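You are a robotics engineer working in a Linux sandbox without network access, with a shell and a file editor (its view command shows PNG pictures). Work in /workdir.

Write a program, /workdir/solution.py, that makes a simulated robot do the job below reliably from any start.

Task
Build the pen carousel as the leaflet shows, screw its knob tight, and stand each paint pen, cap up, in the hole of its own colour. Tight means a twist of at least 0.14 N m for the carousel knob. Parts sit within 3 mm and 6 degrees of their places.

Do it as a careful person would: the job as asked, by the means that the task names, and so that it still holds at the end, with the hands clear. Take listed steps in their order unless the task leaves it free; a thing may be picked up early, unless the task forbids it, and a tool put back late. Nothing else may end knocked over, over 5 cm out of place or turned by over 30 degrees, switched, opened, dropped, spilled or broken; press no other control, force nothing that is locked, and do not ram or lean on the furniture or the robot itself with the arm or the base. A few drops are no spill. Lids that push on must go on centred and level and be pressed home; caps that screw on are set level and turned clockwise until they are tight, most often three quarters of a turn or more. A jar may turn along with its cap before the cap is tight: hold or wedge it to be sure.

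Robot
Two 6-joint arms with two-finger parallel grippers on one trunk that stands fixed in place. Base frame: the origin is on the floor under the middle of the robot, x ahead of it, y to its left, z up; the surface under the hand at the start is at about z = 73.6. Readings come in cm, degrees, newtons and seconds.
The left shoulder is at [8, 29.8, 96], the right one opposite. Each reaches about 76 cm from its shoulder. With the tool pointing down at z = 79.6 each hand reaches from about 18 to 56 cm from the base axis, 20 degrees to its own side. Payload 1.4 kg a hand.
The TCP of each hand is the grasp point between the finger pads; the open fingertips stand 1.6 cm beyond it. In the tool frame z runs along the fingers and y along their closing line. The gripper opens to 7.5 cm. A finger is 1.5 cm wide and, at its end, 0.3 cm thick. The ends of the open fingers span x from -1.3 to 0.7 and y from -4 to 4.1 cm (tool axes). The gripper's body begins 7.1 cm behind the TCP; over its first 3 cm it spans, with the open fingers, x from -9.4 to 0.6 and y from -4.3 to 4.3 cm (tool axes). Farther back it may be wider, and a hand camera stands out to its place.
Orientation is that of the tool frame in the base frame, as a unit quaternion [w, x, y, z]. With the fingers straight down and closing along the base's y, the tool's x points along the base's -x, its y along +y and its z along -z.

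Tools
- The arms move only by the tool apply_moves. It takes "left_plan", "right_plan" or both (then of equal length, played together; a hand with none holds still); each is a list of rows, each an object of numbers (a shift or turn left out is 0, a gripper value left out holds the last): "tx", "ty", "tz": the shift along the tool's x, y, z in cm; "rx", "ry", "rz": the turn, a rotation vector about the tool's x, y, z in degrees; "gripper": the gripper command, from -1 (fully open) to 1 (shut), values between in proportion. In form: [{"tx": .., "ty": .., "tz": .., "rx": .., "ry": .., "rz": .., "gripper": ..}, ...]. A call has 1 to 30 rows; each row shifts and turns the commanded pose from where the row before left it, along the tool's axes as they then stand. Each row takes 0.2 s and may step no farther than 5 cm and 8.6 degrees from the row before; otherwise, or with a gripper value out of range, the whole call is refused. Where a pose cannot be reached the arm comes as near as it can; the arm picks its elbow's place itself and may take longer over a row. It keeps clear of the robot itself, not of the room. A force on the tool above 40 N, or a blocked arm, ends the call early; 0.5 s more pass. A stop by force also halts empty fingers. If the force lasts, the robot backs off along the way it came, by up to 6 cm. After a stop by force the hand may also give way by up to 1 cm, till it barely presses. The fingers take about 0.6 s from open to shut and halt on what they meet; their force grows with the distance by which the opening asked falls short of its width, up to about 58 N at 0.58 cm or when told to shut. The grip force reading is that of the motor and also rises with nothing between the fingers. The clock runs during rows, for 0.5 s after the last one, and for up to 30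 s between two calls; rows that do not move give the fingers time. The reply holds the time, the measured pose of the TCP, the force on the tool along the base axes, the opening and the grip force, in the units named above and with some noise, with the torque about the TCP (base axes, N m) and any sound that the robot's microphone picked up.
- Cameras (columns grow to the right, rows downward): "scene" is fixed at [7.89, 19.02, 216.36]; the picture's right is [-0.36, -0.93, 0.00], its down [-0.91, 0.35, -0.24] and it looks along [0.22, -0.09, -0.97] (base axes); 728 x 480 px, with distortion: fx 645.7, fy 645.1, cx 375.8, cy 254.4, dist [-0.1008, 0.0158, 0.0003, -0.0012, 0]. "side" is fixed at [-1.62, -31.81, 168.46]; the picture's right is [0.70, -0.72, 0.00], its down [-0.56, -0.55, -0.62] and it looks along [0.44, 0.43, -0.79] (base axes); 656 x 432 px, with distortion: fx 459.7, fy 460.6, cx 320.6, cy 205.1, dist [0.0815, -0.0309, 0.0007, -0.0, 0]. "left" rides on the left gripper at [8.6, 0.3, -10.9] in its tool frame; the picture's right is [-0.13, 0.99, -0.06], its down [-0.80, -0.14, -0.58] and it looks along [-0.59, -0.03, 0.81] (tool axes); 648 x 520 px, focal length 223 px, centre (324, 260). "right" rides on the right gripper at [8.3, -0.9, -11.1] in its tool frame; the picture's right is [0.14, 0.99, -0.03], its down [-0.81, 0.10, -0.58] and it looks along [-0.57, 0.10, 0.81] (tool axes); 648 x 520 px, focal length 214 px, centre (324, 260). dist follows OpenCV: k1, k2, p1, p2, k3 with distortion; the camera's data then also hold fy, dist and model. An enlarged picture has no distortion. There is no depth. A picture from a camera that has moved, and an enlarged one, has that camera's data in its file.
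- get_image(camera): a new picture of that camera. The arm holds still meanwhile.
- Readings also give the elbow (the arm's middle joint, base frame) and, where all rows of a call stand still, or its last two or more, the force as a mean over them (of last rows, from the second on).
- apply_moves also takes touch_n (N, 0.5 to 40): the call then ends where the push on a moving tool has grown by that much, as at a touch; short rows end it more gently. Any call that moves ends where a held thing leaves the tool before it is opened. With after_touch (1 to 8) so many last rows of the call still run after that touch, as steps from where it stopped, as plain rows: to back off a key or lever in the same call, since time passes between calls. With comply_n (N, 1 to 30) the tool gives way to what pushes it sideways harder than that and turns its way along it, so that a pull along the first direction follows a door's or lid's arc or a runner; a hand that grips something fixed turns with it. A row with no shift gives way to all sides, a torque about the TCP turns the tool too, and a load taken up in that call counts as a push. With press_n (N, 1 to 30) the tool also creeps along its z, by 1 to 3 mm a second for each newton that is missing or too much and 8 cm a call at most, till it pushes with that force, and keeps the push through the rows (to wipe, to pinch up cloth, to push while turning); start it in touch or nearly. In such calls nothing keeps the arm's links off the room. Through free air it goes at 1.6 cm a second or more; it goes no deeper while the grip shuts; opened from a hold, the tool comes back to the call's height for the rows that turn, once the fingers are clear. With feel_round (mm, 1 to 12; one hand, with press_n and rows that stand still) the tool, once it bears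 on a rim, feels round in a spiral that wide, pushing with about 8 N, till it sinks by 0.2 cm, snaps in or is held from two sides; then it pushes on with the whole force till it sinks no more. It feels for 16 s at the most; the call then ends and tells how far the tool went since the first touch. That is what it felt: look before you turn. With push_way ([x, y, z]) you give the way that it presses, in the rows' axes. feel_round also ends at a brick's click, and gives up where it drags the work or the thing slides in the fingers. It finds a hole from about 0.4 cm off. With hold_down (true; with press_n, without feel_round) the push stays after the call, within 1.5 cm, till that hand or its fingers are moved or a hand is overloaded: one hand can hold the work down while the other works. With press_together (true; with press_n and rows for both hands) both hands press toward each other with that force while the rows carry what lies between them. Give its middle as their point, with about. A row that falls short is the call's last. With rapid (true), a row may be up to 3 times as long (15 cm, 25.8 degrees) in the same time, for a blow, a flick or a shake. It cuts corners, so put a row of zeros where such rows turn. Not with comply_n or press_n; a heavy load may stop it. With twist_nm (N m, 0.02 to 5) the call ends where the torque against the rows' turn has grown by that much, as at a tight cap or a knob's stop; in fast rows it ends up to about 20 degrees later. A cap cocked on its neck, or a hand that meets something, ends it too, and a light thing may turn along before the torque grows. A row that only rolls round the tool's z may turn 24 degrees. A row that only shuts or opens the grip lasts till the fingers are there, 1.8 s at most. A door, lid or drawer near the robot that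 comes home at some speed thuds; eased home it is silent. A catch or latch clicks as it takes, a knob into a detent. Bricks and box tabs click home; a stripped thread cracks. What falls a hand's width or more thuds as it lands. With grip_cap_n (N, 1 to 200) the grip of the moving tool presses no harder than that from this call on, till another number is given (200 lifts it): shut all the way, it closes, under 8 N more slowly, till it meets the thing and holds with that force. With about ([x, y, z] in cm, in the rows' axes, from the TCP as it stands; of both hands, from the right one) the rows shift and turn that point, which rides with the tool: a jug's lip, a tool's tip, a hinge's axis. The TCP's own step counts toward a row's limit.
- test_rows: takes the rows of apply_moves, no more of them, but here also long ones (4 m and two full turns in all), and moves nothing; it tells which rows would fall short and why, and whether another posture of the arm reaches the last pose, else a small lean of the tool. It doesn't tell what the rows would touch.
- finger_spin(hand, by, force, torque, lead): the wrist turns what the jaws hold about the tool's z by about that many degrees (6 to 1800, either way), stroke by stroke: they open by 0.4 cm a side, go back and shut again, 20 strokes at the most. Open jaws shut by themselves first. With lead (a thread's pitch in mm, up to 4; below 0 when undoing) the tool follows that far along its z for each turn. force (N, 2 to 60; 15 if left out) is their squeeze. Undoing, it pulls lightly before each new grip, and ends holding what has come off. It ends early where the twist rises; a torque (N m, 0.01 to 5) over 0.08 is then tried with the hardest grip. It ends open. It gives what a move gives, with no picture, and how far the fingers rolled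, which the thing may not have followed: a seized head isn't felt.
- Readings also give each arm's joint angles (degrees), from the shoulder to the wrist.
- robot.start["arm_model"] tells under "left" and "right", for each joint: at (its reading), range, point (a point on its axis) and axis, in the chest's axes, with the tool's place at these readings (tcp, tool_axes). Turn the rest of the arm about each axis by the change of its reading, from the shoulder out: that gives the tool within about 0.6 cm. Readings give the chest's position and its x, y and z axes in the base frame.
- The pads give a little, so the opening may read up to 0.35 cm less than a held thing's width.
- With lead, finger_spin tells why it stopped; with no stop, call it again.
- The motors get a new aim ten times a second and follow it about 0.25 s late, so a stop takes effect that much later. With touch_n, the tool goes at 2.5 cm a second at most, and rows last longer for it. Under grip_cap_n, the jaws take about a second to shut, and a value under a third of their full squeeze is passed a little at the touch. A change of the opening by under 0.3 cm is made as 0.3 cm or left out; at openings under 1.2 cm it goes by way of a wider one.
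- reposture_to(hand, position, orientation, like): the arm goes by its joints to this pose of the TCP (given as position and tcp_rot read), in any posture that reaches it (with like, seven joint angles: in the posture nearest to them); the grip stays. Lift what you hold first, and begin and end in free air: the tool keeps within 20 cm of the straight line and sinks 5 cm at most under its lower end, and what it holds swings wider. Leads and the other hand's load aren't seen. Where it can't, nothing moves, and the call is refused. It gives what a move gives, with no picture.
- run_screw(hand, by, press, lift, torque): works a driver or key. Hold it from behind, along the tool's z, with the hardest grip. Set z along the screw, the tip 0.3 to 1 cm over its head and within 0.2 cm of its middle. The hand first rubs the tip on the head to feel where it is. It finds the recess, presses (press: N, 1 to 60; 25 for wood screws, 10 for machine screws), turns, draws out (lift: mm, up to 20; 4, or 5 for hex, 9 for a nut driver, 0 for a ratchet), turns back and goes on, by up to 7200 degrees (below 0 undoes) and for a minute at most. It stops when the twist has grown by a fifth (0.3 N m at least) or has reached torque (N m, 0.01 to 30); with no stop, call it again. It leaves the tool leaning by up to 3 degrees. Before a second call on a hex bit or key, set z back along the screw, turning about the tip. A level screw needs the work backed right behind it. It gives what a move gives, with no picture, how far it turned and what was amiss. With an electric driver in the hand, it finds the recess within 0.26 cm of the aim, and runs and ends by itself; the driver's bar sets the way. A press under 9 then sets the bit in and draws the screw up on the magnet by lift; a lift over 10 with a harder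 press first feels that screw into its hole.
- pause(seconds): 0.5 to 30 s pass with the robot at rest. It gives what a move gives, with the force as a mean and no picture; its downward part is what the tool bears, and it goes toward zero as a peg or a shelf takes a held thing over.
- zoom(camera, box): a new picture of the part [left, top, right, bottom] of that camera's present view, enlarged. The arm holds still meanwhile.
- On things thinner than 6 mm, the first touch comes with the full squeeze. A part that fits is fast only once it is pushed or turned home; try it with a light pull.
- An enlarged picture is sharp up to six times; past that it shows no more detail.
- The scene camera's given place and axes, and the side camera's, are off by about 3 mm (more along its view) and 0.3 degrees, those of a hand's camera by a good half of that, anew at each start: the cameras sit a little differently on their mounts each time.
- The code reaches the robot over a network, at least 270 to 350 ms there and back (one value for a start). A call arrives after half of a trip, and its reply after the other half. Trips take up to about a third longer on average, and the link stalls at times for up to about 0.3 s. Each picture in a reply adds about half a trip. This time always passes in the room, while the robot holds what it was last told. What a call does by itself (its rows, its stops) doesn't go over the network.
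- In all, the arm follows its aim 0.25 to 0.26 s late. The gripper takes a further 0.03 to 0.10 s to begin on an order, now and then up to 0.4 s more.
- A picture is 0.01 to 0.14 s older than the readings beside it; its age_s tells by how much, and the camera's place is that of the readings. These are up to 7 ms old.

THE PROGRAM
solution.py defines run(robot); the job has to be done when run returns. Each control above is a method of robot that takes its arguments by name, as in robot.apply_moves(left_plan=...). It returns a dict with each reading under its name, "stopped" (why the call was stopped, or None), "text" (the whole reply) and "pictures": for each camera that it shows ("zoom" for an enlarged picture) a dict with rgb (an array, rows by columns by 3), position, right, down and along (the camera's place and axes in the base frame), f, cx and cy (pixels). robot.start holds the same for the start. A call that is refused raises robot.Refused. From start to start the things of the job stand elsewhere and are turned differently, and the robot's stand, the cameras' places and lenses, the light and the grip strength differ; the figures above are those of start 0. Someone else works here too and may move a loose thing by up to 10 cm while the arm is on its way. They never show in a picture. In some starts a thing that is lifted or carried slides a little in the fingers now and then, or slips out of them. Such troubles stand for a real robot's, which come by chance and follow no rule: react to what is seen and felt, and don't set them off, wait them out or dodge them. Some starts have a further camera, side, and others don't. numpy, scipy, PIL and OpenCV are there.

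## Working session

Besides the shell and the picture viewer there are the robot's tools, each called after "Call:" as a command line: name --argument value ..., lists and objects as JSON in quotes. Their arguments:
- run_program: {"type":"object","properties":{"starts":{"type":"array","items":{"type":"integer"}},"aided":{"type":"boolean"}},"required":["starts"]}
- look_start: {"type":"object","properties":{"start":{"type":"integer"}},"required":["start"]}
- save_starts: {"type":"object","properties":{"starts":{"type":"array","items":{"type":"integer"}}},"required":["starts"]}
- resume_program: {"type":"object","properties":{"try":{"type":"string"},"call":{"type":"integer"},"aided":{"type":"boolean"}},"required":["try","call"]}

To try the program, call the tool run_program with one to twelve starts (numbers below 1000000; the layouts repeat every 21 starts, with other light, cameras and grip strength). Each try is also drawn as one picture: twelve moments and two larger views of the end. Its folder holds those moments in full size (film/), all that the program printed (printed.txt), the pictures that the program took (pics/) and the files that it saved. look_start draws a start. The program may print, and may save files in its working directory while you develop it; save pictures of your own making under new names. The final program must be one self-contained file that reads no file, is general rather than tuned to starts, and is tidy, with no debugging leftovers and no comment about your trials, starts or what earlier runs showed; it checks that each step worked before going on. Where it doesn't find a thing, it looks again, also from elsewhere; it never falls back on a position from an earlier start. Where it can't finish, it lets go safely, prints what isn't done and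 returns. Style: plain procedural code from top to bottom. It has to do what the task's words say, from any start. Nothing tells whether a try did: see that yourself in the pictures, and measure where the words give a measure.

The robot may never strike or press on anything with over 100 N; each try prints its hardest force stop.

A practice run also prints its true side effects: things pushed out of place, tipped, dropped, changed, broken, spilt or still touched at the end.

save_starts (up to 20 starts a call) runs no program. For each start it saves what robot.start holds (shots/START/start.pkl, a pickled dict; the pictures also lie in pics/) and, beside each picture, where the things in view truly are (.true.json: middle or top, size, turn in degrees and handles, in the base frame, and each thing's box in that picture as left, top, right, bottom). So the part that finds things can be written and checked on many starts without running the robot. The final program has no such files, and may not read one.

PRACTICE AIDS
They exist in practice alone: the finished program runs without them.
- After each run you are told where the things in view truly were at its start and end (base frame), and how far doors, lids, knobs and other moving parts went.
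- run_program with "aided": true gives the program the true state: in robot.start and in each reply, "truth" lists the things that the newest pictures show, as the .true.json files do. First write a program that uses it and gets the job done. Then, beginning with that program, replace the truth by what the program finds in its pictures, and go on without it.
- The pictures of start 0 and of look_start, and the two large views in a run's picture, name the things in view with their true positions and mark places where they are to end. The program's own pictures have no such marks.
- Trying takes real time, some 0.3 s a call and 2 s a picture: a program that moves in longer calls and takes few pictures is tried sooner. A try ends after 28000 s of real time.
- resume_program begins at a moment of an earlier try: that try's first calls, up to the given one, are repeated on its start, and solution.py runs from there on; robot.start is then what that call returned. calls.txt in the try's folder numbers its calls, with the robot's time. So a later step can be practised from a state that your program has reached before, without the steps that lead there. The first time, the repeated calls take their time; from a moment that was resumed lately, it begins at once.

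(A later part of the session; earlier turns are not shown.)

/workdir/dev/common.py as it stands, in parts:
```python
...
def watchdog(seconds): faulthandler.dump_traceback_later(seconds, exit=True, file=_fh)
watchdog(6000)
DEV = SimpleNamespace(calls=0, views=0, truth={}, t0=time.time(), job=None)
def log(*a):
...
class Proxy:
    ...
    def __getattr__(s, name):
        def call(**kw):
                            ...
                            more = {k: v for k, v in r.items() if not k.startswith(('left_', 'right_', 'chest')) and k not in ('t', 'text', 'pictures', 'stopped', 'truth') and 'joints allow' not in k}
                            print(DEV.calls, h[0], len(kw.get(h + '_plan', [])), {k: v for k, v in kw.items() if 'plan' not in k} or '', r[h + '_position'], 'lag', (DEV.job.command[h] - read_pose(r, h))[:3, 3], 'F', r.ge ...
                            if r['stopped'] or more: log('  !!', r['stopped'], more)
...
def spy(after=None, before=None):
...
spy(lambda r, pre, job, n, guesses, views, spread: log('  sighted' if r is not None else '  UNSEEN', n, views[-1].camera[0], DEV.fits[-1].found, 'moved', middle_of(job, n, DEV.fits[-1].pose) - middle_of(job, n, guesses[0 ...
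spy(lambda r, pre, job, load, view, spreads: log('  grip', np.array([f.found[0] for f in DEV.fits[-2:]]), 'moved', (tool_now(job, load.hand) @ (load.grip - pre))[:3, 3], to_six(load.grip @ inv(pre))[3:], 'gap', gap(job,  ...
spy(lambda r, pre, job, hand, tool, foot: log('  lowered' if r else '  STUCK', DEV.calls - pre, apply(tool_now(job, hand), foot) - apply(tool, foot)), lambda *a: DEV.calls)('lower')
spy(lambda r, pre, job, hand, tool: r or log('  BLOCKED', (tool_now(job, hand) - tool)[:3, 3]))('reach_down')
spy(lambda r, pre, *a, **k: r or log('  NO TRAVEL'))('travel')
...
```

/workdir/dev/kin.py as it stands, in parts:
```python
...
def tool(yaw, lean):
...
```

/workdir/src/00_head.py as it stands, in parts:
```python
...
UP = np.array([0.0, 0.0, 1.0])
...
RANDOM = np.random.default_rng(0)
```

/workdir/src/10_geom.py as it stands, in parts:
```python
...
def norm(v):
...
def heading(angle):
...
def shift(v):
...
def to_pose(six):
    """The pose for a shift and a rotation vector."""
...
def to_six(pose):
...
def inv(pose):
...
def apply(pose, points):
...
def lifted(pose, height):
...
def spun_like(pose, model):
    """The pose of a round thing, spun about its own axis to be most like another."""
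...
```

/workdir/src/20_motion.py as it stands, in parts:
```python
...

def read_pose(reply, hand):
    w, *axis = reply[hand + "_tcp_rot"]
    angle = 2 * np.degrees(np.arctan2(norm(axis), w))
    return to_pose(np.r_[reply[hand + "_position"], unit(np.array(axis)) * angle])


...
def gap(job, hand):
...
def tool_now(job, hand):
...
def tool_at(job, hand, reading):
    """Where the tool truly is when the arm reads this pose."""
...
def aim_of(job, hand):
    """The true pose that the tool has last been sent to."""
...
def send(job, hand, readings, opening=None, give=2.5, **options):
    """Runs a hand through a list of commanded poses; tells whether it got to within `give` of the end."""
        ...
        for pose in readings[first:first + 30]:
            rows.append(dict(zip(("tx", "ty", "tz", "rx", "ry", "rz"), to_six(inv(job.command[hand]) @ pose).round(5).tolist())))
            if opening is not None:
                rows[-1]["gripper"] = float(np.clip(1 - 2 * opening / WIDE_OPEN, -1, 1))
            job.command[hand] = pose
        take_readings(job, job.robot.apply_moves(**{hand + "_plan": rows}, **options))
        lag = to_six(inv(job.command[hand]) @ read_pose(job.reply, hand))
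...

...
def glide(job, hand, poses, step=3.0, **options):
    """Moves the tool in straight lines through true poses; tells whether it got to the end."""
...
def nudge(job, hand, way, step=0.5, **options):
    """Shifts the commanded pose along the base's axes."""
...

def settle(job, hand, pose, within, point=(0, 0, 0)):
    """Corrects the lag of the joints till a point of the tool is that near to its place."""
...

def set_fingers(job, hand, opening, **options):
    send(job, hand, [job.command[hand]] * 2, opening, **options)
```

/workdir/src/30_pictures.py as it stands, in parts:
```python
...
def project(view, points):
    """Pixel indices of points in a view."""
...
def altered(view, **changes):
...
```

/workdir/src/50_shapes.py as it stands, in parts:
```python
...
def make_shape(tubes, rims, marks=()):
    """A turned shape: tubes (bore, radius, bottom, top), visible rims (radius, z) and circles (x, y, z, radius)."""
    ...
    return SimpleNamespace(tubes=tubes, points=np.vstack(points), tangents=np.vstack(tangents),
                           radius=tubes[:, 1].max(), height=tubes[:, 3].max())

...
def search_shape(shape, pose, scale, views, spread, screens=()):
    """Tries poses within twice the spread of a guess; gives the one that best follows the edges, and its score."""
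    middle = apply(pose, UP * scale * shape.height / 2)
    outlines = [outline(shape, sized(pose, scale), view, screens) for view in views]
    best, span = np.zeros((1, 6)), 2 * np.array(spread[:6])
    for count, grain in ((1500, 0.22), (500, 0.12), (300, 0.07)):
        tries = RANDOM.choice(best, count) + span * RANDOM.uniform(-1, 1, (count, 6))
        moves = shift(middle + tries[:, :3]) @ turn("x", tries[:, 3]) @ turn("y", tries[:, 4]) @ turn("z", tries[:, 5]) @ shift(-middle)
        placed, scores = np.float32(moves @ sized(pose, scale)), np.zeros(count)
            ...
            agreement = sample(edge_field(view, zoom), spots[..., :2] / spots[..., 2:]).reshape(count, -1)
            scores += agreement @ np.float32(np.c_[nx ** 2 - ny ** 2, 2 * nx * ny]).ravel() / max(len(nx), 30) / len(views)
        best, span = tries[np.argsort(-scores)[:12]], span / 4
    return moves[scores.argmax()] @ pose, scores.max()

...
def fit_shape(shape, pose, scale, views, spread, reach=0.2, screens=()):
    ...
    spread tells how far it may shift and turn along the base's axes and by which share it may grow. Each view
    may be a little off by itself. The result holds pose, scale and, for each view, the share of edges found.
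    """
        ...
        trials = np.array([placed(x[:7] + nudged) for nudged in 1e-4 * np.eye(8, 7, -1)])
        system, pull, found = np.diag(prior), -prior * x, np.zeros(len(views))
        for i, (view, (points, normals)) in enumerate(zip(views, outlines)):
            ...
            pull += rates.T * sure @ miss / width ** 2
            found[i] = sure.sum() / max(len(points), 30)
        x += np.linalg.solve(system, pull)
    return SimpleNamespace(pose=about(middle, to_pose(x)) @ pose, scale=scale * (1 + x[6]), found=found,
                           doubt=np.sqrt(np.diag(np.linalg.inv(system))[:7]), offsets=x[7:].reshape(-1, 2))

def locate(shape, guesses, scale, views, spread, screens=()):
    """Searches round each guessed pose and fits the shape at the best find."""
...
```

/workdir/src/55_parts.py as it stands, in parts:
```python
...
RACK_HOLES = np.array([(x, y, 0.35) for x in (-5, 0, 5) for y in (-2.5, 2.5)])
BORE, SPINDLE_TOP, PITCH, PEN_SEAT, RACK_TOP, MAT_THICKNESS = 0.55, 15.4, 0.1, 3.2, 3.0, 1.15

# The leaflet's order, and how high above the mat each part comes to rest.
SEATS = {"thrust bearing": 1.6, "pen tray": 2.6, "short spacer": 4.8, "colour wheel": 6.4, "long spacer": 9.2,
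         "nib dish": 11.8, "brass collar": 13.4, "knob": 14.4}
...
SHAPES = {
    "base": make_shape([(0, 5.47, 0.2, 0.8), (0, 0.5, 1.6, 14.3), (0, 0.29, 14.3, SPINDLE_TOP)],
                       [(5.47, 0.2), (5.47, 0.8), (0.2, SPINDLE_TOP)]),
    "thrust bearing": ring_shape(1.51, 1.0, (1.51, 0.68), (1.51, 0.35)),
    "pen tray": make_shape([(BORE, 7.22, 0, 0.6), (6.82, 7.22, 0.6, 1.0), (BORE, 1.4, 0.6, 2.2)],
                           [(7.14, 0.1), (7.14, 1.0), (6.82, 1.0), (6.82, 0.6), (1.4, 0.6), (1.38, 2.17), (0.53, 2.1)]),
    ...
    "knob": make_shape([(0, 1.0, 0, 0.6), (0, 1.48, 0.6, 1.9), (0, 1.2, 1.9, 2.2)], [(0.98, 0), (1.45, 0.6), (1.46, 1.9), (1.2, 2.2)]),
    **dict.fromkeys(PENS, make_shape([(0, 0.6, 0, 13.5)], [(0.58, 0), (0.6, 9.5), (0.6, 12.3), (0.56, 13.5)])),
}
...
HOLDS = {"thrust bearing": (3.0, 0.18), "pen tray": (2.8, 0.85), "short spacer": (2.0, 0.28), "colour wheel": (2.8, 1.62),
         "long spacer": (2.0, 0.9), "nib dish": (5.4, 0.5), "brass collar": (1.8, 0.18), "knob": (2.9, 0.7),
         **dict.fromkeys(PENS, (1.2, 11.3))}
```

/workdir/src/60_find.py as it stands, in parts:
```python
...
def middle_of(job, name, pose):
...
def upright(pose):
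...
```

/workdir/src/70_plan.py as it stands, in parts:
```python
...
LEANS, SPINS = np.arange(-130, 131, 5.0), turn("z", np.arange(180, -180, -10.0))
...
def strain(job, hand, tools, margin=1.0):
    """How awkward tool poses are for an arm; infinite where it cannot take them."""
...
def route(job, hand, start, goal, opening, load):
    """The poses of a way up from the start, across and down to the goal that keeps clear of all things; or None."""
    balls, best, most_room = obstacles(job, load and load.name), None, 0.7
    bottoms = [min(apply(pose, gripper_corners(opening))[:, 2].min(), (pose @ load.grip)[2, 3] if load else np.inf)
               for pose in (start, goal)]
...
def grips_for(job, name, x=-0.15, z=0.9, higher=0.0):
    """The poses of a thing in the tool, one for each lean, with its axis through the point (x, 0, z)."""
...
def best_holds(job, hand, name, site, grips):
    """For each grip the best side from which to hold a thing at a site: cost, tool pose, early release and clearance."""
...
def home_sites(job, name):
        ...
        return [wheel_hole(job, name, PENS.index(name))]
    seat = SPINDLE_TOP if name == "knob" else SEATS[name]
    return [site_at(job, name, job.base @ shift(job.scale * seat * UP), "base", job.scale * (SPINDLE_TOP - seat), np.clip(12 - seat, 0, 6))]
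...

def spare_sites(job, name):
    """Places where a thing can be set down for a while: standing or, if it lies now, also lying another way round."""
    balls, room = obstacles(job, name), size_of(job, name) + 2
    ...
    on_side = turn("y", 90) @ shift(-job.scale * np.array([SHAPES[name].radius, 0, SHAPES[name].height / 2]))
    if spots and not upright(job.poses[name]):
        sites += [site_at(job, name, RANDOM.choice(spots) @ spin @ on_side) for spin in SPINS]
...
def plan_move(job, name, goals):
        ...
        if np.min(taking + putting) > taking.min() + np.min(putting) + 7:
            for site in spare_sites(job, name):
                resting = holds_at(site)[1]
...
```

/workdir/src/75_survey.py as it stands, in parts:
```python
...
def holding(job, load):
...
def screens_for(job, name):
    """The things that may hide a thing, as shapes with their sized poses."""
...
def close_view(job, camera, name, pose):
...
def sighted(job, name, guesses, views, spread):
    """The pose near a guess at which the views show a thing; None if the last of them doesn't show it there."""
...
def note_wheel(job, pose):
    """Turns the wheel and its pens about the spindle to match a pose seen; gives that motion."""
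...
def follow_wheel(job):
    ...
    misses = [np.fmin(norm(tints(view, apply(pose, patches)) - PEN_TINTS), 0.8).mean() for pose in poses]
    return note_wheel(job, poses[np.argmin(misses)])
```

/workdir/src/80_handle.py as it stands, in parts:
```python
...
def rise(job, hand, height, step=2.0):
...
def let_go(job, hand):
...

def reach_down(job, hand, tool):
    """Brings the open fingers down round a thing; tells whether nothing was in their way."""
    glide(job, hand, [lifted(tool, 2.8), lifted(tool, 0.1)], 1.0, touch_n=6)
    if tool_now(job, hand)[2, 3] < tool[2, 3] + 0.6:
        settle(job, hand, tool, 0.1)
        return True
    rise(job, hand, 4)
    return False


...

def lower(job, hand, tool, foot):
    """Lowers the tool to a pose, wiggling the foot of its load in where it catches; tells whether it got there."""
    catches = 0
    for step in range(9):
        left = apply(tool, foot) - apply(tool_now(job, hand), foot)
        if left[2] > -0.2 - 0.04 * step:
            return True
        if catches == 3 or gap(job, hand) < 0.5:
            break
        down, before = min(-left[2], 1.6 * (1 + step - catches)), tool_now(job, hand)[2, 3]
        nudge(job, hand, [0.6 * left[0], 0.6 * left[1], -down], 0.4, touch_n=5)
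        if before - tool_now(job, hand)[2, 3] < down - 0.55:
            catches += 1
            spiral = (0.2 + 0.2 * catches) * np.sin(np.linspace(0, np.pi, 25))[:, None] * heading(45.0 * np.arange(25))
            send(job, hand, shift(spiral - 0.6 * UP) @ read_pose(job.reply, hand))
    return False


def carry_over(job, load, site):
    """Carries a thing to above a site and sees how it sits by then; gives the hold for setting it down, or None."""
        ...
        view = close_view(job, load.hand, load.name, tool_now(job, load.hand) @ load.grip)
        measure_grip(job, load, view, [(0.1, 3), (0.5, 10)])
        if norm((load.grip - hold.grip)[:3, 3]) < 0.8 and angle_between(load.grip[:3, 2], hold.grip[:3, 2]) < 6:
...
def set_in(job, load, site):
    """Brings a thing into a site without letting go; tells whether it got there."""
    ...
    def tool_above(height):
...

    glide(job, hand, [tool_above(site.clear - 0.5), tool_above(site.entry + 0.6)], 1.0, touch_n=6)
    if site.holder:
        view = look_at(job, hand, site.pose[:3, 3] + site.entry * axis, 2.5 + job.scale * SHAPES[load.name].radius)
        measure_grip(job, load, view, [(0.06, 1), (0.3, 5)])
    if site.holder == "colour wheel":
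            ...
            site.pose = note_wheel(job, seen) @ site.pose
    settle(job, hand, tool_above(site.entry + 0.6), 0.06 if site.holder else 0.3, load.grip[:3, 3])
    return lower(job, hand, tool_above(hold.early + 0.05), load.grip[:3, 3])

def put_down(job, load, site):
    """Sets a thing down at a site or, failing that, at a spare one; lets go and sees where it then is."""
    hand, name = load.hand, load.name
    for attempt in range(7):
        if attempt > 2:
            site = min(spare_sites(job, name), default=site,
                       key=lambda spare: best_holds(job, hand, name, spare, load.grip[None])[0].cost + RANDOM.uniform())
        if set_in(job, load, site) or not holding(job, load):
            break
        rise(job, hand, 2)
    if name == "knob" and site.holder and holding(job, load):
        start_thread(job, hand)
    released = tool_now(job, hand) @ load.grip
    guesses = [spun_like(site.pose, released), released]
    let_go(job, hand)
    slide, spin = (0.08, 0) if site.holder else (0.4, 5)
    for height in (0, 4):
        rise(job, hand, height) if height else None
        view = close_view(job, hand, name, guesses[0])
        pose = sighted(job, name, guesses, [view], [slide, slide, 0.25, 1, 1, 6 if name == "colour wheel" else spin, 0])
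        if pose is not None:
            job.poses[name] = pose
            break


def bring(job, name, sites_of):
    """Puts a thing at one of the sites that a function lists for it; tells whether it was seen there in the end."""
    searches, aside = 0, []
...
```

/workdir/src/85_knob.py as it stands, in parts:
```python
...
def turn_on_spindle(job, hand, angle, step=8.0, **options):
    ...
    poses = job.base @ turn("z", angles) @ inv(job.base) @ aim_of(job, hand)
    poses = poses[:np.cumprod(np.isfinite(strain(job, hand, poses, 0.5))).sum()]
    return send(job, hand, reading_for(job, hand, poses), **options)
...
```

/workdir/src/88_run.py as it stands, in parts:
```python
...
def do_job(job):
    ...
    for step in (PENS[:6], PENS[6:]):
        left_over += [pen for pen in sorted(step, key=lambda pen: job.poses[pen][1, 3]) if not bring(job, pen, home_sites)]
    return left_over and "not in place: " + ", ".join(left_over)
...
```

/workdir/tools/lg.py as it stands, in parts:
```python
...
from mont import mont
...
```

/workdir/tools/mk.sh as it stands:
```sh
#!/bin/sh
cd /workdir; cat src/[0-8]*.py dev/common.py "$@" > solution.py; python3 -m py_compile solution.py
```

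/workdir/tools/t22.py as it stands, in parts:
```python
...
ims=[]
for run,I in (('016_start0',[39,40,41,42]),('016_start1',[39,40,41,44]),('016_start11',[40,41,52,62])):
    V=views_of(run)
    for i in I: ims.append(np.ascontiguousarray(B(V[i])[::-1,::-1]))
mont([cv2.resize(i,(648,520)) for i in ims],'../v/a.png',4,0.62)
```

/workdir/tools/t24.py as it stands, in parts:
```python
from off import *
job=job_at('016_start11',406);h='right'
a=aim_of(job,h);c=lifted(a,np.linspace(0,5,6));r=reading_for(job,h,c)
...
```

```bash
cd /workdir && python3 - <<'E'
import re
def sub(f,a,b):
    s=open(f).read();assert s.count(a)==1,(f,a,s.count(a));open(f,'w').write(s.replace(a,b))
f='src/20_motion.py'
sub(f,'''            rows.append(dict(zip(("tx", "ty", "tz", "rx", "ry", "rz"), to_six(inv(job.command[hand]) @ pose).round(5).tolist())))
''','''            change = np.round(to_six(inv(job.command[hand]) @ pose) * ROW_GRAIN) / ROW_GRAIN
            rows.append(dict(zip(("tx", "ty", "tz", "rx", "ry", "rz"), change.tolist())))
''')
sub(f,"            job.command[hand] = pose\n","            job.command[hand] = job.command[hand] @ to_pose(change)\n")
sub(f,'''moving

def read_pose''','''moving

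ROW_GRAIN = np.array([100, 100, 100, 10, 10, 10])  # steps to a cm or degree; the robot rounds finer rows off


def read_pose''')
s=open(f).read();i=s.index('def settle');j=s.index('def set_fingers')
s=s[:i]+'''def held_up(job, hand):
    """Whether the tool stays farther above its command than the joints' friction explains."""
    return job.reply["stopped"] or job.reply[hand + "_position"][2] - job.command[hand][2, 3] > 0.95


def sink_to(job, hand, pose, within, point=(0, 0, 0)):
    """Sinks in ever shorter steps, making up for the joints' lag, till a point of the tool is that near to its place.

    Going down all the time keeps the friction in the joints the same. Gives the height that is left over.
    """
    for attempt in range(10):
        miss = apply(pose, point) - apply(tool_now(job, hand), point)
        if held_up(job, hand) or max(norm(miss[:2]), -miss[2] / 1.5) < within * (1 + attempt / 6):
            break
        nudge(job, hand, np.clip(0.8 * miss, [-0.6, -0.6, -2.5], [0.6, 0.6, 0]), touch_n=6)
    return -miss[2]


'''+s[j:]
open(f,'w').write(s)

f='src/50_shapes.py'
sub(f,"system, pull, found = np.diag(prior), -prior * x, np.zeros(len(views))","system, pull, found, length = np.diag(prior), -prior * x, np.zeros(len(views)), 0")
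sub(f,'''            found[i] = sure.sum() / max(len(points), 30)
''','''            found[i] = sure.sum() / max(len(points), 30)
            length += 0.15 * len(np.unique(np.round(pixels[0, sure > 0.3] / (0.15 * density[i])) @ [1, 1j]))
''')
sub(f,"found=found,\n","found=found, length=length,\n")
sub(f,'''may be a little off by itself. The result holds pose, scale and, for each view, the share of edges found.''','''may be a little off by itself. The result holds pose, scale, the length of the edges found and their share in each view.''')
sub('src/55_parts.py',"make_shape([(0, 0.6, 0, 13.5)], [(0.58, 0), (0.6, 9.5), (0.6, 12.3), (0.56, 13.5)])","make_shape([(0, 0.606, 0, 13.5)], [(0.59, 0), (0.606, 9.5), (0.606, 12.3), (0.56, 13.5)])")

f='src/80_handle.py'
s=open(f).read()
def repl(s,name,new,nxt):
    i=s.index('def '+name+'(');j=s.index('def '+nxt+'(');return s[:i]+new.lstrip('\n')+'\n\n'+s[j:]
s=repl(s,'reach_down','''
def reach_down(job, hand, tool):
    """Brings the open fingers down round a thing; tells whether nothing was in their way."""
    glide(job, hand, [lifted(tool, 2.4)], 1.0, touch_n=6)
    if sink_to(job, hand, tool, 0.1) < 0.5:
        return True
    rise(job, hand, 4)
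    return False
''','pick_up')
s=repl(s,'measure_grip','''
def measure_grip(job, load, view, doubt):
    """Sees how a thing sits in the fingers: as thought, to within a doubt (cm), or else slid or swung along the pads."""
    back = inv(tool_now(job, load.hand))
    view = altered(view, pose=back @ view.pose, hands=[(np.eye(4), gap(job, load.hand) + 0.6)])
    screens, spin = [(shape, back @ pose) for shape, pose in screens_for(job, load.name)], 0.7 + 2 * (load.name == "colour wheel")
    fits = [locate(SHAPES[load.name], [load.grip], job.scale, [view], [slide, doubt, slide, spin, pivot, spin, 0], screens)
            for slide, pivot in ((doubt, 4 * doubt), (0.5, 0.4), (0.5, 10))]
    to_beat = 0
    for fit in fits:
        if fit.found[0] > 0.22 and fit.length > to_beat:
            load.grip, to_beat = fit.pose, 1.18 * fit.length
''','lower')
s=repl(s,'lower','''
def lower(job, hand, tool, foot):
    """Lowers the tool to a pose, wiggling the foot of its load in where it catches; tells whether it got there."""
    catches, stride = 0, 0.9
    for step in range(16):
        left, caught = apply(tool, foot) - apply(tool_now(job, hand), foot), held_up(job, hand)
        if -left[2] < 0.25 + 0.02 * step + 0.3 * bool(caught):
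            return True
        if catches > 4 or gap(job, hand) < 0.5 or norm(left[:2]) > 0.8:
            break
        if caught:
            catches, stride = catches + 1, 0.9
            spiral = (0.3 + 0.1 * catches) * np.sin(np.linspace(0, np.pi, 25))[:, None] * heading(45.0 * np.arange(25))
            send(job, hand, shift(spiral - 0.6 * UP) @ read_pose(job.reply, hand))
        else:
            glide(job, hand, [shift(max(left[2], -stride) * job.base[:3, 2]) @ aim_of(job, hand)], 0.4, touch_n=5)
            stride *= 2
    return False
''','carry_over')
s=s.replace("measure_grip(job, load, view, [(0.1, 3), (0.5, 10)])","measure_grip(job, load, view, 0.15)")
s=s.replace("measure_grip(job, load, view, [(0.06, 1), (0.3, 5)])","measure_grip(job, load, view, 0.03)")
s=s.replace("glide(job, hand, [tool_above(site.clear - 0.5), tool_above(site.entry + 0.6)], 1.0, touch_n=6)","glide(job, hand, [tool_above(site.clear - 0.3), tool_above(site.entry + 1.6)], 1.0, touch_n=6)")
s=s.replace("settle(job, hand, tool_above(site.entry + 0.6), 0.06 if site.holder else 0.3, load.grip[:3, 3])","sink_to(job, hand, tool_above(site.entry + 0.45), 0.09 if site.holder else 0.3, load.grip[:3, 3])")
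s=repl(s,'put_down','''
def put_down(job, load, site):
    """Sets a thing down at a site or, failing that, at a spare one; lets go and sees where it then is."""
    hand, name = load.hand, load.name
    for attempt in range(7):
        if attempt > 2:
            site = min(spare_sites(job, name, attempt > 4), default=site,
                       key=lambda spare: best_holds(job, hand, name, spare, load.grip[None])[0].cost + RANDOM.uniform())
        if set_in(job, load, site) or not holding(job, load):
            break
        rise(job, hand, 2)
    else:
        nudge(job, hand, (job.mat_z - tool_now(job, hand)[2, 3]) * UP, touch_n=5)
    if name == "knob" and site.holder and holding(job, load):
        start_thread(job, hand)
    released = tool_now(job, hand) @ load.grip
    guesses = [spun_like(site.pose, released), released]
    let_go(job, hand)
    slide, spin = (0.08, 0) if site.holder else (0.4, 5)
    for _ in range(2):
        view = close_view(job, hand, name, guesses[0])
        pose = sighted(job, name, guesses, [view], [slide, slide, 0.25, 1, 1, 6 if name == "colour wheel" else spin, 0])
        if pose is not None:
            job.poses[name] = pose
            break
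        rise(job, hand, 4)
''','bring')
open(f,'w').write(s)

f='src/70_plan.py'
sub(f,'''def spare_sites(job, name):
    """Places where a thing can be set down for a while: standing or, if it lies now, also lying another way round."""''','''def spare_sites(job, name, lying):
    """Places where a thing can be set down for a while: standing and, if asked for, lying any way round."""''')
sub(f,"if spots and not upright(job.poses[name]):","if spots and lying:")
sub(f,"for site in spare_sites(job, name):","for site in spare_sites(job, name, not upright(source.pose)):")
sub(f,'seat = SPINDLE_TOP if name == "knob"','seat = THREAD_START if name == "knob"')
sub(f,"None, 0.7\n","None, 0.4\n")
sub('src/55_parts.py',"BORE, SPINDLE_TOP, PITCH, PEN_SEAT, RACK_TOP, MAT_THICKNESS = 0.55, 15.4, 0.1, 3.2, 3.0, 1.15","BORE, PITCH, MAT_THICKNESS = 0.55, 0.1, 1.15\nSPINDLE_TOP, THREAD_START, PEN_SEAT, RACK_TOP = 15.4, 15.1, 3.2, 3.0")
sub('src/85_knob.py',"strain(job, hand, poses, 0.5))).sum()]","strain(job, hand, poses) + strain(job, hand, lifted(poses, 3)))).sum()]")
sub('src/75_survey.py',"return note_wheel(job, poses[np.argmin(misses)])","return note_wheel(job, poses[np.argmin(misses) if min(misses) < misses[0] - 0.12 else 0])")
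sub('src/88_run.py',"job.poses[pen][1, 3]","job.poses.get(pen, job.base)[1, 3]")

f='dev/common.py'
sub(f,"lambda r, pre, job, load, view, spreads: log('  grip', np.array([f.found[0] for f in DEV.fits[-2:]]),","lambda r, pre, job, load, view, spreads: log('  grip' if load.grip is DEV.fits[-3].pose else '  GRIP', np.array([f.found[0] for f in DEV.fits[-3:]]), np.array([round(f.length, 1) for f in DEV.fits[-3:]]),")
sub(f,"'gap', r[h + '_finger_gap'], r[h + '_gripper_force'],","'gap', r[h + '_finger_gap'], r[h + '_gripper_force'], ('miss', apply(tool_at(DEV.job, h, read_pose(r, h)), DEV.aim[1]) - apply(*DEV.aim))[1] if DEV.aim else '',")
sub(f,"t0=time.time(), job=None)","t0=time.time(), job=None, aim=None)")
open(f,'a').write('''def _aim(a): DEV.aim = a
spy(lambda *a, **k: _aim(None), lambda job, hand, pose, within, point=(0, 0, 0): _aim((pose, point)))('sink_to')
spy(lambda *a, **k: _aim(None), lambda job, hand, tool, foot: _aim((tool, foot)))('lower')
import fcntl, ctypes
_lock = open('/tmp/heavy%d.lock' % (os.getpid() % 2), 'w')
def _unlock(*a, **k): ctypes.CDLL('libc.so.6').malloc_trim(0); fcntl.flock(_lock, fcntl.LOCK_UN)
for _n in ('calibrate', 'measure_base', 'find_pens', 'find_parts', 'plan_move'): spy(_unlock, lambda *a, **k: fcntl.flock(_lock, fcntl.LOCK_EX))(_n)
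''')
E
sed -i 's/watchdog(6000)/watchdog(9000)/' dev/common.py; grep -n "settle" src/*.py; tools/mk.sh; free -m; nproc; df -h /workdir | tail -1; du -sh runs
```

```text
               total        used        free      shared  buff/cache   available
Mem:            3984         330        3578          13         298        3654
Swap:              0           0           0
2
/dev/vda        252G  2.9G   79G   4% /
1.3G	runs
```

```bash
cd /workdir/tools && export OPENBLAS_NUM_THREADS=1 && cat > t23.py <<'E'
from off import *
ims=[]
for run,I,lean,sc,name,gp in (('016_start0',[40,41,42],45,.999,'thrust bearing',2.86),('016_start1',[40,41],50,.999,'thrust bearing',2.82),('016_start11',[40],50,1.038,'thrust bearing',2.96),('016_start11',[51,52,61],50,1.038,'orange pen',1.2)):
    V=views_of(run);job=SimpleNamespace(scale=sc)
    g=grips_for(job,name)[list(LEANS).index(lean)]
    for i in I:
        v=V[i];tool=min([t for t,o in v.hands],key=lambda t:norm((t-v.pose)[:3,3]));w=in_tool(v,tool);w.hands=[(np.eye(4),gp+.6)]
        for sl,pv in ((.5,10),(.5,.4),(.15,.6)):
            f=locate(SHAPES[name],[g],sc,[w],[sl,.15,sl,.7,pv,.7,0])
            print(run,i,f.found,round(f.length,1),(f.pose-g)[:3,3],to_six(f.pose@inv(g))[3:],'axis',np.degrees((tool@f.pose)[:2,2]),v.truth[name]['tilt'],middle_of(job,name,tool@f.pose)-v.truth[name]['centre'])
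        ims.append(np.ascontiguousarray(draw(w,SHAPES[name],f.pose,sc)[::-1,::-1]))
mont(ims,'../v/a.png',3,.8)
E
python3 t23.py
```

```text
016_start0 40 [0.37] 5.8 [0.03 0.27 0.46] [ 0.01 11.63  0.79] axis [7.83 8.32] 1 [-0.18  0.93 -0.49]
016_start0 40 [0.57] 16.1 [-0.02 -0.    0.01] [0.47 0.23 0.57] axis [ 0.2  -0.06] 1 [-0.22  0.47 -0.13]
016_start0 40 [0.41] 12.3 [-0.02  0.14  0.01] [-1.76  0.65  0.61] axis [ 1.71 -0.75] 1 [-0.32  0.56 -0.13]
016_start0 41 [0.4] 7.2 [ 0.37  0.35 -0.09] [ 0.45 11.84 -0.1 ] axis [4.81 8.36] 2 [-0.6   0.47 -0.26]
016_start0 41 [0.51] 13.5 [-0.2   0.03  0.27] [ 0.95 -0.57  1.15] axis [-2.74 -1.45] 2 [ 0.    0.68 -0.07]
016_start0 41 [0.51] 16.2 [ 0.05  0.04 -0.09] [-1.22  0.72 -0.81] axis [-1.81 -0.55] 2 [-0.28  0.36 -0.  ]
016_start0 42 [0.43] 7.9 [ 0.28 -0.19 -0.06] [ 0.85 11.56  0.86] axis [3.61 7.76] 4 [-0.2   0.18 -0.29]
016_start0 42 [0.28] 7.9 [ 1.06 -0.23 -0.79] [ 0.43 -0.47 -2.01] axis [-6.19  0.56] 4 [-0.99 -0.67 -0.38]
016_start0 42 [0.55] 13.9 [-0.12  0.04  0.14] [-0.55  1.48 -0.38] axis [-3.51  0.67] 4 [-0.14  0.59 -0.13]
016_start1 40 [0.43] 9.2 [-0.07  0.11  0.49] [1.24 6.12 0.73] axis [5.56 3.88] 1 [ 0.21  0.11 -0.11]
016_start1 40 [0.49] 13.8 [ 0.1   0.1  -0.07] [-1.28  0.   -0.2 ] axis [ 0.88 -0.11] 1 [-0.27 -0.22  0.13]
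016_start1 40 [0.4] 9.9 [0.26 0.2  0.27] [-0.54 -0.13  1.27] axis [ 1.11 -0.74] 1 [-0.19 -0.07 -0.21]
016_start1 41 [0.53] 8.5 [ 0.25 -0.32 -0.03] [ 1.14  6.63 -0.75] axis [0.45 0.8 ] 5 [-0.02 -0.57  0.02]
016_start1 41 [0.32] 8.2 [-0.16 -0.35  0.35] [ 1.11  0.17 -1.08] axis [-5.05 -2.58] 5 [ 0.4  -0.33  0.14]
016_start1 41 [0.39] 9.9 [ 0.45 -0.18 -0.02] [ 0.19  0.38 -1.62] axis [-4.79 -2.61] 5 [-0.23 -0.55 -0.15]
016_start11 40 [0.29] 4.8 [ 0.77 -0.05  0.5 ] [ 1.93  8.05 -0.15] axis [ 7.58 -3.62] 1 [-0.21 -0.1  -1.04]
016_start11 40 [0.53] 14.5 [ 0.22  0.09 -0.26] [1.25 0.33 1.18] axis [ 0.38 -0.57] 1 [-0.4   0.17 -0.13]
016_start11 40 [0.52] 13.0 [ 0.13 -0.1  -0.09] [ 0.17  0.16 -0.48] axis [0.56 0.02] 1 [-0.34 -0.09 -0.17]
016_start11 51 [0.65] 23.8 [-0.14  0.02  0.14] [0.2  0.17 0.14] axis [-0.06 -0.16] 0 [-0.22  0.   -0.14]
016_start11 51 [0.65] 24.1 [-0.14  0.02  0.14] [-0.98  0.02 -0.84] axis [-0.15 -0.29] 0 [-0.23 -0.01 -0.14]
016_start11 51 [0.63] 23.7 [-0.15  0.01  0.16] [-1.09 -1.46 -0.8 ] axis [-0.9  -1.56] 0 [-0.31 -0.16 -0.15]
016_start11 52 [0.75] 3.6 [-0.25 -0.01 -0.62] [ 0.23 -6.14 -0.33] axis [-3.53 -3.8 ] 1 [-1.04 -1.09  0.31]
016_start11 52 [0.6] 3.0 [-0.14 -0.01  0.14] [ 0.99  0.45 -0.09] axis [0.01 1.77] 1 [-0.32 -0.   -0.25]
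016_start11 52 [0.54] 3.3 [-0.15 -0.    0.05] [ 1.52 -0.29  0.78] axis [-0.16  0.98] 1 [-0.38 -0.14 -0.18]
016_start11 61 [0.7] 23.8 [-0.3   0.01  0.15] [ 0.87 -2.32  0.89] axis [-1.22 -1.8 ] 0 [ 4.43 -7.35  5.86]
016_start11 61 [0.69] 23.2 [-0.2  -0.    0.03] [ 1.27 -0.35  1.05] axis [ 0.09 -0.32] 0 [ 4.49 -7.28  5.87]
016_start11 61 [0.74] 24.8 [-0.29  0.    0.13] [ 0.22 -0.85  0.16] axis [-0.27 -0.68] 0 [ 4.54 -7.23  5.87]
```

View /workdir/v/a.png

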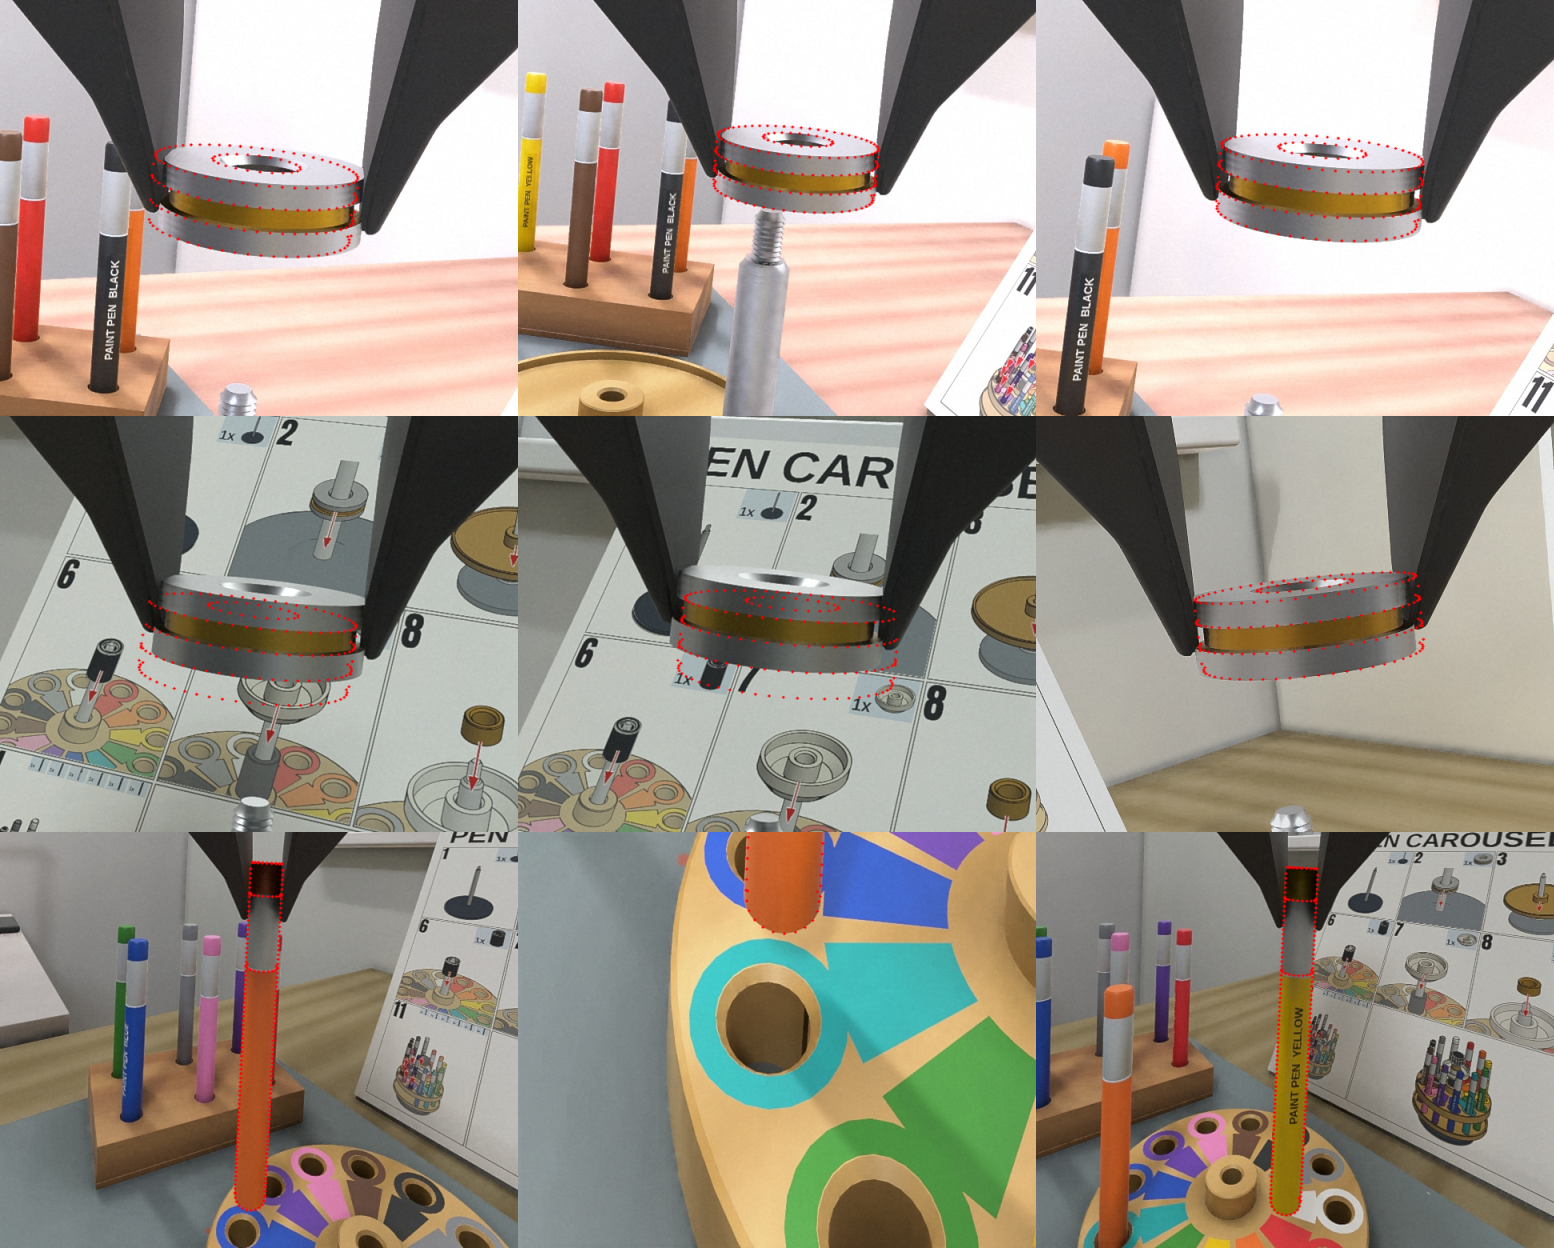

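```bash
cd /workdir && python3 - <<'E'
def sub(f,a,b,n=1):
    s=open(f).read();assert s.count(a)==n,(f,a,s.count(a));open(f,'w').write(s.replace(a,b))
f='src/50_shapes.py'
sub(f,"radius=tubes[:, 1].max(), height=tubes[:, 3].max())","radius=tubes[:, 1].max(), height=tubes[:, 3].max(), pivot=tubes[:, 3].max() / 2)")
sub(f,"middle = apply(pose, UP * scale * shape.height / 2)","middle = apply(pose, UP * scale * shape.pivot)",2)
sub(f,"((1500, 0.22), (500, 0.12), (300, 0.07))","((1500, 0.22), (600, 0.12), (500, 0.07), (300, 0.05))")
sub(f,'''            scores += agreement @ np.float32(np.c_[nx ** 2 - ny ** 2, 2 * nx * ny]).ravel() / max(len(nx), 30) / len(views)
        best, span = tries[np.argsort(-scores)[:12]], span / 4
''','''            doubled = np.c_[nx ** 2 - ny ** 2, 2 * nx * ny]
            rarity = (np.exp(4 * (doubled @ doubled.T - 1)).sum(1, keepdims=True) + 2) ** -0.7
            scores += agreement @ np.float32(doubled * rarity / rarity.mean()).ravel() / max(len(nx), 30) / len(views)
        best, span = tries[np.argsort(-scores)[:count // 50]], span / 3
''')
sub(f,"        tries = RANDOM.choice(best, count) + span * RANDOM.uniform(-1, 1, (count, 6))\n","        tries = RANDOM.choice(best, count) + span * RANDOM.uniform(-1, 1, (count, 6))\n")
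f='tools/t23.py'
sub(f,"locate(SHAPES[name],","locate(altered(SHAPES[name],pivot=HOLDS[name][1]+.5),")
sub(f,"print(run,i,f.found,","print(run,i,round(f.score,2),f.found,")
E
cd tools; export OPENBLAS_NUM_THREADS=1; time python3 t23.py; python3 -c "
from off import *
V=views_of('016_start11');print(V[51].truth['orange pen'],V[40].truth['thrust bearing'])"
```

```text
016_start0 40 0.24 [0.27] 7.2 [-0.6   0.01  0.45] [ 1.62 -9.76  0.38] axis [-6.95 -7.02] 1 [ 0.17  0.97 -0.03]
016_start0 40 0.34 [0.39] 9.0 [-0.51  0.03  0.18] [-0.53 -0.2  -0.3 ] axis [-0.   -0.46] 1 [0.05 0.84 0.1 ]
016_start0 40 0.35 [0.45] 13.3 [ 0.1   0.13 -0.2 ] [-1.12  0.73  1.3 ] axis [ 1.78 -0.73] 1 [-0.46  0.36 -0.07]
016_start0 41 0.37 [0.37] 10.8 [-0.9   0.08  1.08] [1.03 5.27 0.33] axis [0.55 3.41] 2 [ 0.68  1.57 -0.1 ]
016_start0 41 0.35 [0.41] 10.5 [-0.47  0.03  0.11] [ 0.94 -0.09  0.95] axis [-2.53 -1.  ] 2 [0.04 0.74 0.24]
016_start0 41 0.3 [0.41] 10.7 [-0.36  0.03 -0.09] [ 0.57 -0.38  0.91] axis [-2.55 -1.37] 2 [-0.1   0.57  0.3 ]
016_start0 42 0.26 [0.27] 5.8 [-1.8   0.01  0.55] [ -0.14 -23.12   0.02] axis [-19.96 -16.33] 4 [0.71 1.46 0.8 ]
016_start0 42 0.36 [0.33] 8.2 [-0.66  0.02  0.35] [0.24 0.29 0.5 ] axis [-4.3  -0.23] 4 [0.23 0.94 0.13]
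016_start0 42 0.28 [0.44] 12.0 [ 0.1  -0.13 -0.28] [ 1.78  0.98 -0.05] axis [-4.84  1.31] 4 [-0.35  0.14 -0.01]
016_start1 40 0.32 [0.47] 7.3 [ 0.38 -0.29 -0.23] [ 0.81  6.88 -0.15] axis [5.96 4.65] 1 [-0.28 -0.67  0.02]
016_start1 40 0.35 [0.49] 13.5 [ 0.09  0.1  -0.07] [-0.23 -0.11  0.72] axis [ 0.79 -0.21] 1 [-0.27 -0.22  0.13]
016_start1 40 0.28 [0.57] 15.8 [ 0.2  -0.04 -0.22] [-0.36  0.55 -0.08] axis [1.06 0.6 ] 1 [-0.35 -0.43  0.15]
016_start1 41 0.28 [0.47] 8.8 [0.21 0.28 0.05] [-0.4  6.7  0.4] axis [ 1.52 -0.69] 5 [-0.27 -0.04  0.02]
016_start1 41 0.31 [0.54] 14.5 [ 0.29 -0.12 -0.39] [0.97 0.71 0.28] axis [-3.98 -3.23] 5 [-0.44 -0.63  0.19]
016_start1 41 0.31 [0.51] 14.7 [ 0.11 -0.04 -0.12] [-0.06 -0.06 -0.17] axis [-4.44 -3.91] 5 [-0.21 -0.39  0.19]
016_start11 40 0.24 [0.29] 5.0 [ 0.73 -0.05  0.55] [ 1.12  8.01 -0.47] axis [ 7.42 -3.77] 1 [-0.17 -0.13 -1.05]
016_start11 40 0.28 [0.51] 13.2 [ 0.11 -0.11 -0.11] [-0.04 -0.16 -0.68] axis [0.3  0.21] 1 [-0.35 -0.09 -0.14]
016_start11 40 0.26 [0.52] 14.4 [ 0.19 -0.09 -0.21] [ 0.48  0.21 -0.14] axis [ 0.57 -0.06] 1 [-0.45 -0.01 -0.13]
016_start11 51 0.57 [0.63] 23.7 [-0.15  0.02  0.15] [ 0.29 -1.62  0.4 ] axis [-0.98 -1.7 ] 0 [-0.33 -0.18 -0.14]
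016_start11 51 0.58 [0.65] 24.3 [-0.14  0.02  0.15] [1.42 0.18 1.17] axis [-0.05 -0.15] 0 [-0.22  0.01 -0.14]
016_start11 51 0.59 [0.64] 24.0 [-0.14  0.02  0.14] [-0.67  0.18 -0.58] axis [-0.06 -0.15] 0 [-0.22  0.01 -0.14]
016_start11 52 0.76 [0.73] 3.1 [-0.22 -0.01 -0.8 ] [-0.17  0.82 -1.21] axis [0.12 2.12] 1 [-0.68 -0.49  0.43]
016_start11 52 0.76 [0.7] 3.4 [-0.19  0.   -0.47] [-0.96  0.19 -0.37] axis [0.7  0.96] 1 [-0.49 -0.44  0.2 ]
016_start11 52 0.76 [0.6] 3.1 [-0.13 -0.    0.28] [-0.78 -0.88 -0.9 ] axis [-0.34  0.37] 1 [-0.3  -0.09 -0.34]
016_start11 61 0.63 [0.7] 24.0 [-0.3   0.01  0.15] [ 0.17 -2.33  0.29] axis [-1.22 -1.82] 0 [ 4.42 -7.35  5.86]
016_start11 61 0.62 [0.74] 24.0 [-0.29  0.    0.14] [ 0.03 -0.4  -0.04] axis [ 0.03 -0.34] 0 [ 4.57 -7.19  5.86]
016_start11 61 0.63 [0.75] 24.6 [-0.29  0.    0.14] [-1.12 -0.64 -1.  ] axis [-0.13 -0.52] 0 [ 4.55 -7.21  5.86]
{'name': 'orange paint pen', 'centre': [44.3, 18.6, 87.4], 'size': [1.3, 1.3, 14.0], 'yaw': 159.0, 'tilt': 0, 'foot_top_z': [80.4, 94.5], 'at': 127} {'name': 'thrust bearing', 'centre': [48.3, -2.0, 93.4], 'size': [3.1, 3.1, 1.0], 'yaw': 66.0, 'tilt': 1, 'foot_top_z': [92.9, 94.0], 'at': 77}
real	0m2.247s
user	0m2.128s
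sys	0m0.104s
```

```bash
cd /workdir/tools && export OPENBLAS_NUM_THREADS=1 && cat > t25.py <<'E'
from off import *
ims=[]
def best(w,sh,g,sc,sp,n=8):
    F=[locate(sh,[g],sc,[w],sp) for _ in range(n)]
    return sorted(F,key=lambda f:f.found[0])
for run,i,lean,sc,name,gp in (('016_start0',40,45,.999,'thrust bearing',2.86),('016_start1',40,50,.999,'thrust bearing',2.82),('016_start11',40,50,1.038,'thrust bearing',2.96),('016_start11',51,50,1.038,'orange pen',1.2),('016_start11',61,50,1.038,'orange pen',1.2)):
    V=views_of(run);job=SimpleNamespace(scale=sc)
    g=grips_for(job,name)[list(LEANS).index(lean)]
    v=V[i];tool=min([t for t,o in v.hands],key=lambda t:norm((t-v.pose)[:3,3]));w=in_tool(v,tool);w.hands=[(np.eye(4),gp+.6)]
    sh=altered(SHAPES[name],pivot=HOLDS[name][1]+.5)
    F=best(w,sh,g,sc,[.15,.1,.15,.7,2,.7,0])
    for f in F: print(run,i,round(f.score,2),f.found,round(f.length,1),(f.pose-g)[:3,3],to_six(f.pose@inv(g))[3:])
    if 'pen' in name: F.sort(key=lambda f:to_six(f.pose@inv(g))[4])
    for f in [F[-1]]+[F[0]]*('pen' in name and i==61):
        c=project(w,apply(f.pose,[0,0,.5]));k=2 if 'bear' in name else 5;lo=(c-np.array([270,200])/k).astype(int)
        z=altered(w,rgb=cv2.resize(np.pad(w.rgb,((0,99),(0,99),(0,0)))[lo[1]:lo[1]+400//k,lo[0]:lo[0]+540//k],None,fx=k,fy=k,interpolation=cv2.INTER_CUBIC),f=w.f*k,centre=(w.centre-lo+.5)*k-.5)
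        ims.append(np.ascontiguousarray(draw(z,sh,f.pose,sc,off=k*f.offsets[0])[::-1,::-1]))
mont(ims,'../v/a.png',3,1)
E
python3 t25.py
```

```text
016_start0 40 0.31 [0.43] 10.9 [-0.32 -0.02 -0.07] [0.93 1.19 0.27]
016_start0 40 0.31 [0.44] 11.1 [-0.38  0.02  0.04] [-0.17  1.6  -0.2 ]
016_start0 40 0.31 [0.44] 10.5 [-0.38  0.02  0.03] [ 0.01  1.48 -0.03]
016_start0 40 0.32 [0.44] 10.5 [-0.39  0.02  0.04] [0.79 1.45 0.82]
016_start0 40 0.32 [0.45] 10.9 [-0.32 -0.02 -0.09] [ 0.53  0.9  -0.17]
016_start0 40 0.32 [0.45] 10.9 [-0.33 -0.02 -0.09] [ 0.49  0.78 -0.19]
016_start0 40 0.3 [0.46] 10.5 [-0.31 -0.01 -0.13] [1.36 0.75 0.91]
016_start0 40 0.32 [0.46] 10.9 [-0.4   0.02  0.04] [-0.19  1.16 -0.11]
016_start1 40 0.29 [0.4] 7.6 [0.16 0.04 0.12] [ 1.16  6.5  -0.76]
016_start1 40 0.31 [0.4] 8.2 [0.15 0.04 0.13] [ 0.29  6.49 -1.13]
016_start1 40 0.32 [0.41] 8.5 [0.01 0.08 0.36] [ 0.23  6.27 -0.38]
016_start1 40 0.3 [0.43] 8.1 [0.12 0.18 0.18] [0.54 6.48 0.2 ]
016_start1 40 0.29 [0.43] 7.6 [0.16 0.12 0.12] [ 0.83  6.47 -0.2 ]
016_start1 40 0.28 [0.44] 7.0 [ 0.29  0.19 -0.09] [1.51 6.66 0.23]
016_start1 40 0.3 [0.46] 7.8 [0.16 0.18 0.12] [-1.11  6.52 -1.22]
016_start1 40 0.29 [0.46] 7.9 [0.16 0.18 0.13] [-0.42  6.43 -1.27]
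016_start11 40 0.27 [0.45] 10.2 [ 0.28  0.21 -0.19] [0.55 3.59 1.2 ]
016_start11 40 0.28 [0.47] 11.4 [ 0.1  -0.17 -0.06] [ 0.83  0.06 -0.29]
016_start11 40 0.26 [0.48] 12.6 [ 0.19 -0.15 -0.19] [-0.64  0.47 -1.47]
016_start11 40 0.26 [0.51] 13.9 [ 0.14  0.11 -0.12] [1.   0.09 1.23]
016_start11 40 0.27 [0.52] 12.6 [ 0.11  0.1  -0.08] [-0.73 -0.07 -0.14]
016_start11 40 0.27 [0.53] 14.4 [ 0.19  0.12 -0.2 ] [-0.31  0.25  0.19]
016_start11 40 0.27 [0.53] 14.7 [ 0.17 -0.11 -0.17] [ 0.41  0.24 -0.25]
016_start11 40 0.26 [0.53] 13.9 [ 0.21 -0.1  -0.24] [ 0.74  0.4  -0.01]
016_start11 51 0.56 [0.64] 24.4 [-0.15  0.02  0.15] [-1.13 -1.65 -0.8 ]
016_start11 51 0.58 [0.64] 23.7 [-0.14  0.02  0.15] [0.53 0.19 0.43]
016_start11 51 0.59 [0.64] 24.0 [-0.14  0.02  0.14] [-0.52  0.14 -0.45]
016_start11 51 0.59 [0.64] 23.8 [-0.14  0.02  0.15] [-0.82  0.22 -0.69]
016_start11 51 0.59 [0.64] 23.6 [-0.14  0.02  0.15] [0.87 0.18 0.72]
016_start11 51 0.59 [0.64] 24.0 [-0.14  0.02  0.14] [-0.6   0.19 -0.52]
016_start11 51 0.57 [0.65] 23.7 [-0.14  0.02  0.14] [-0.93  0.01 -0.8 ]
016_start11 51 0.54 [0.66] 24.4 [-0.14  0.02  0.14] [ 0.93 -0.1   0.77]
016_start11 61 0.63 [0.7] 23.8 [-0.3   0.01  0.15] [-0.08 -2.17  0.05]
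016_start11 61 0.63 [0.7] 23.4 [-0.3   0.01  0.15] [-0.29 -2.08 -0.15]
016_start11 61 0.63 [0.72] 23.6 [-0.29  0.    0.14] [-0.66 -1.   -0.54]
016_start11 61 0.63 [0.74] 24.3 [-0.29 -0.    0.13] [-0.32 -0.79 -0.31]
016_start11 61 0.63 [0.74] 24.1 [-0.29  0.    0.14] [-0.33 -0.47 -0.34]
016_start11 61 0.63 [0.74] 24.0 [-0.29  0.    0.13] [-0.88 -0.81 -0.78]
016_start11 61 0.63 [0.75] 24.4 [-0.29 -0.    0.14] [-0.5  -0.72 -0.46]
016_start11 61 0.63 [0.75] 24.6 [-0.29  0.    0.14] [-0.66 -0.57 -0.62]
```

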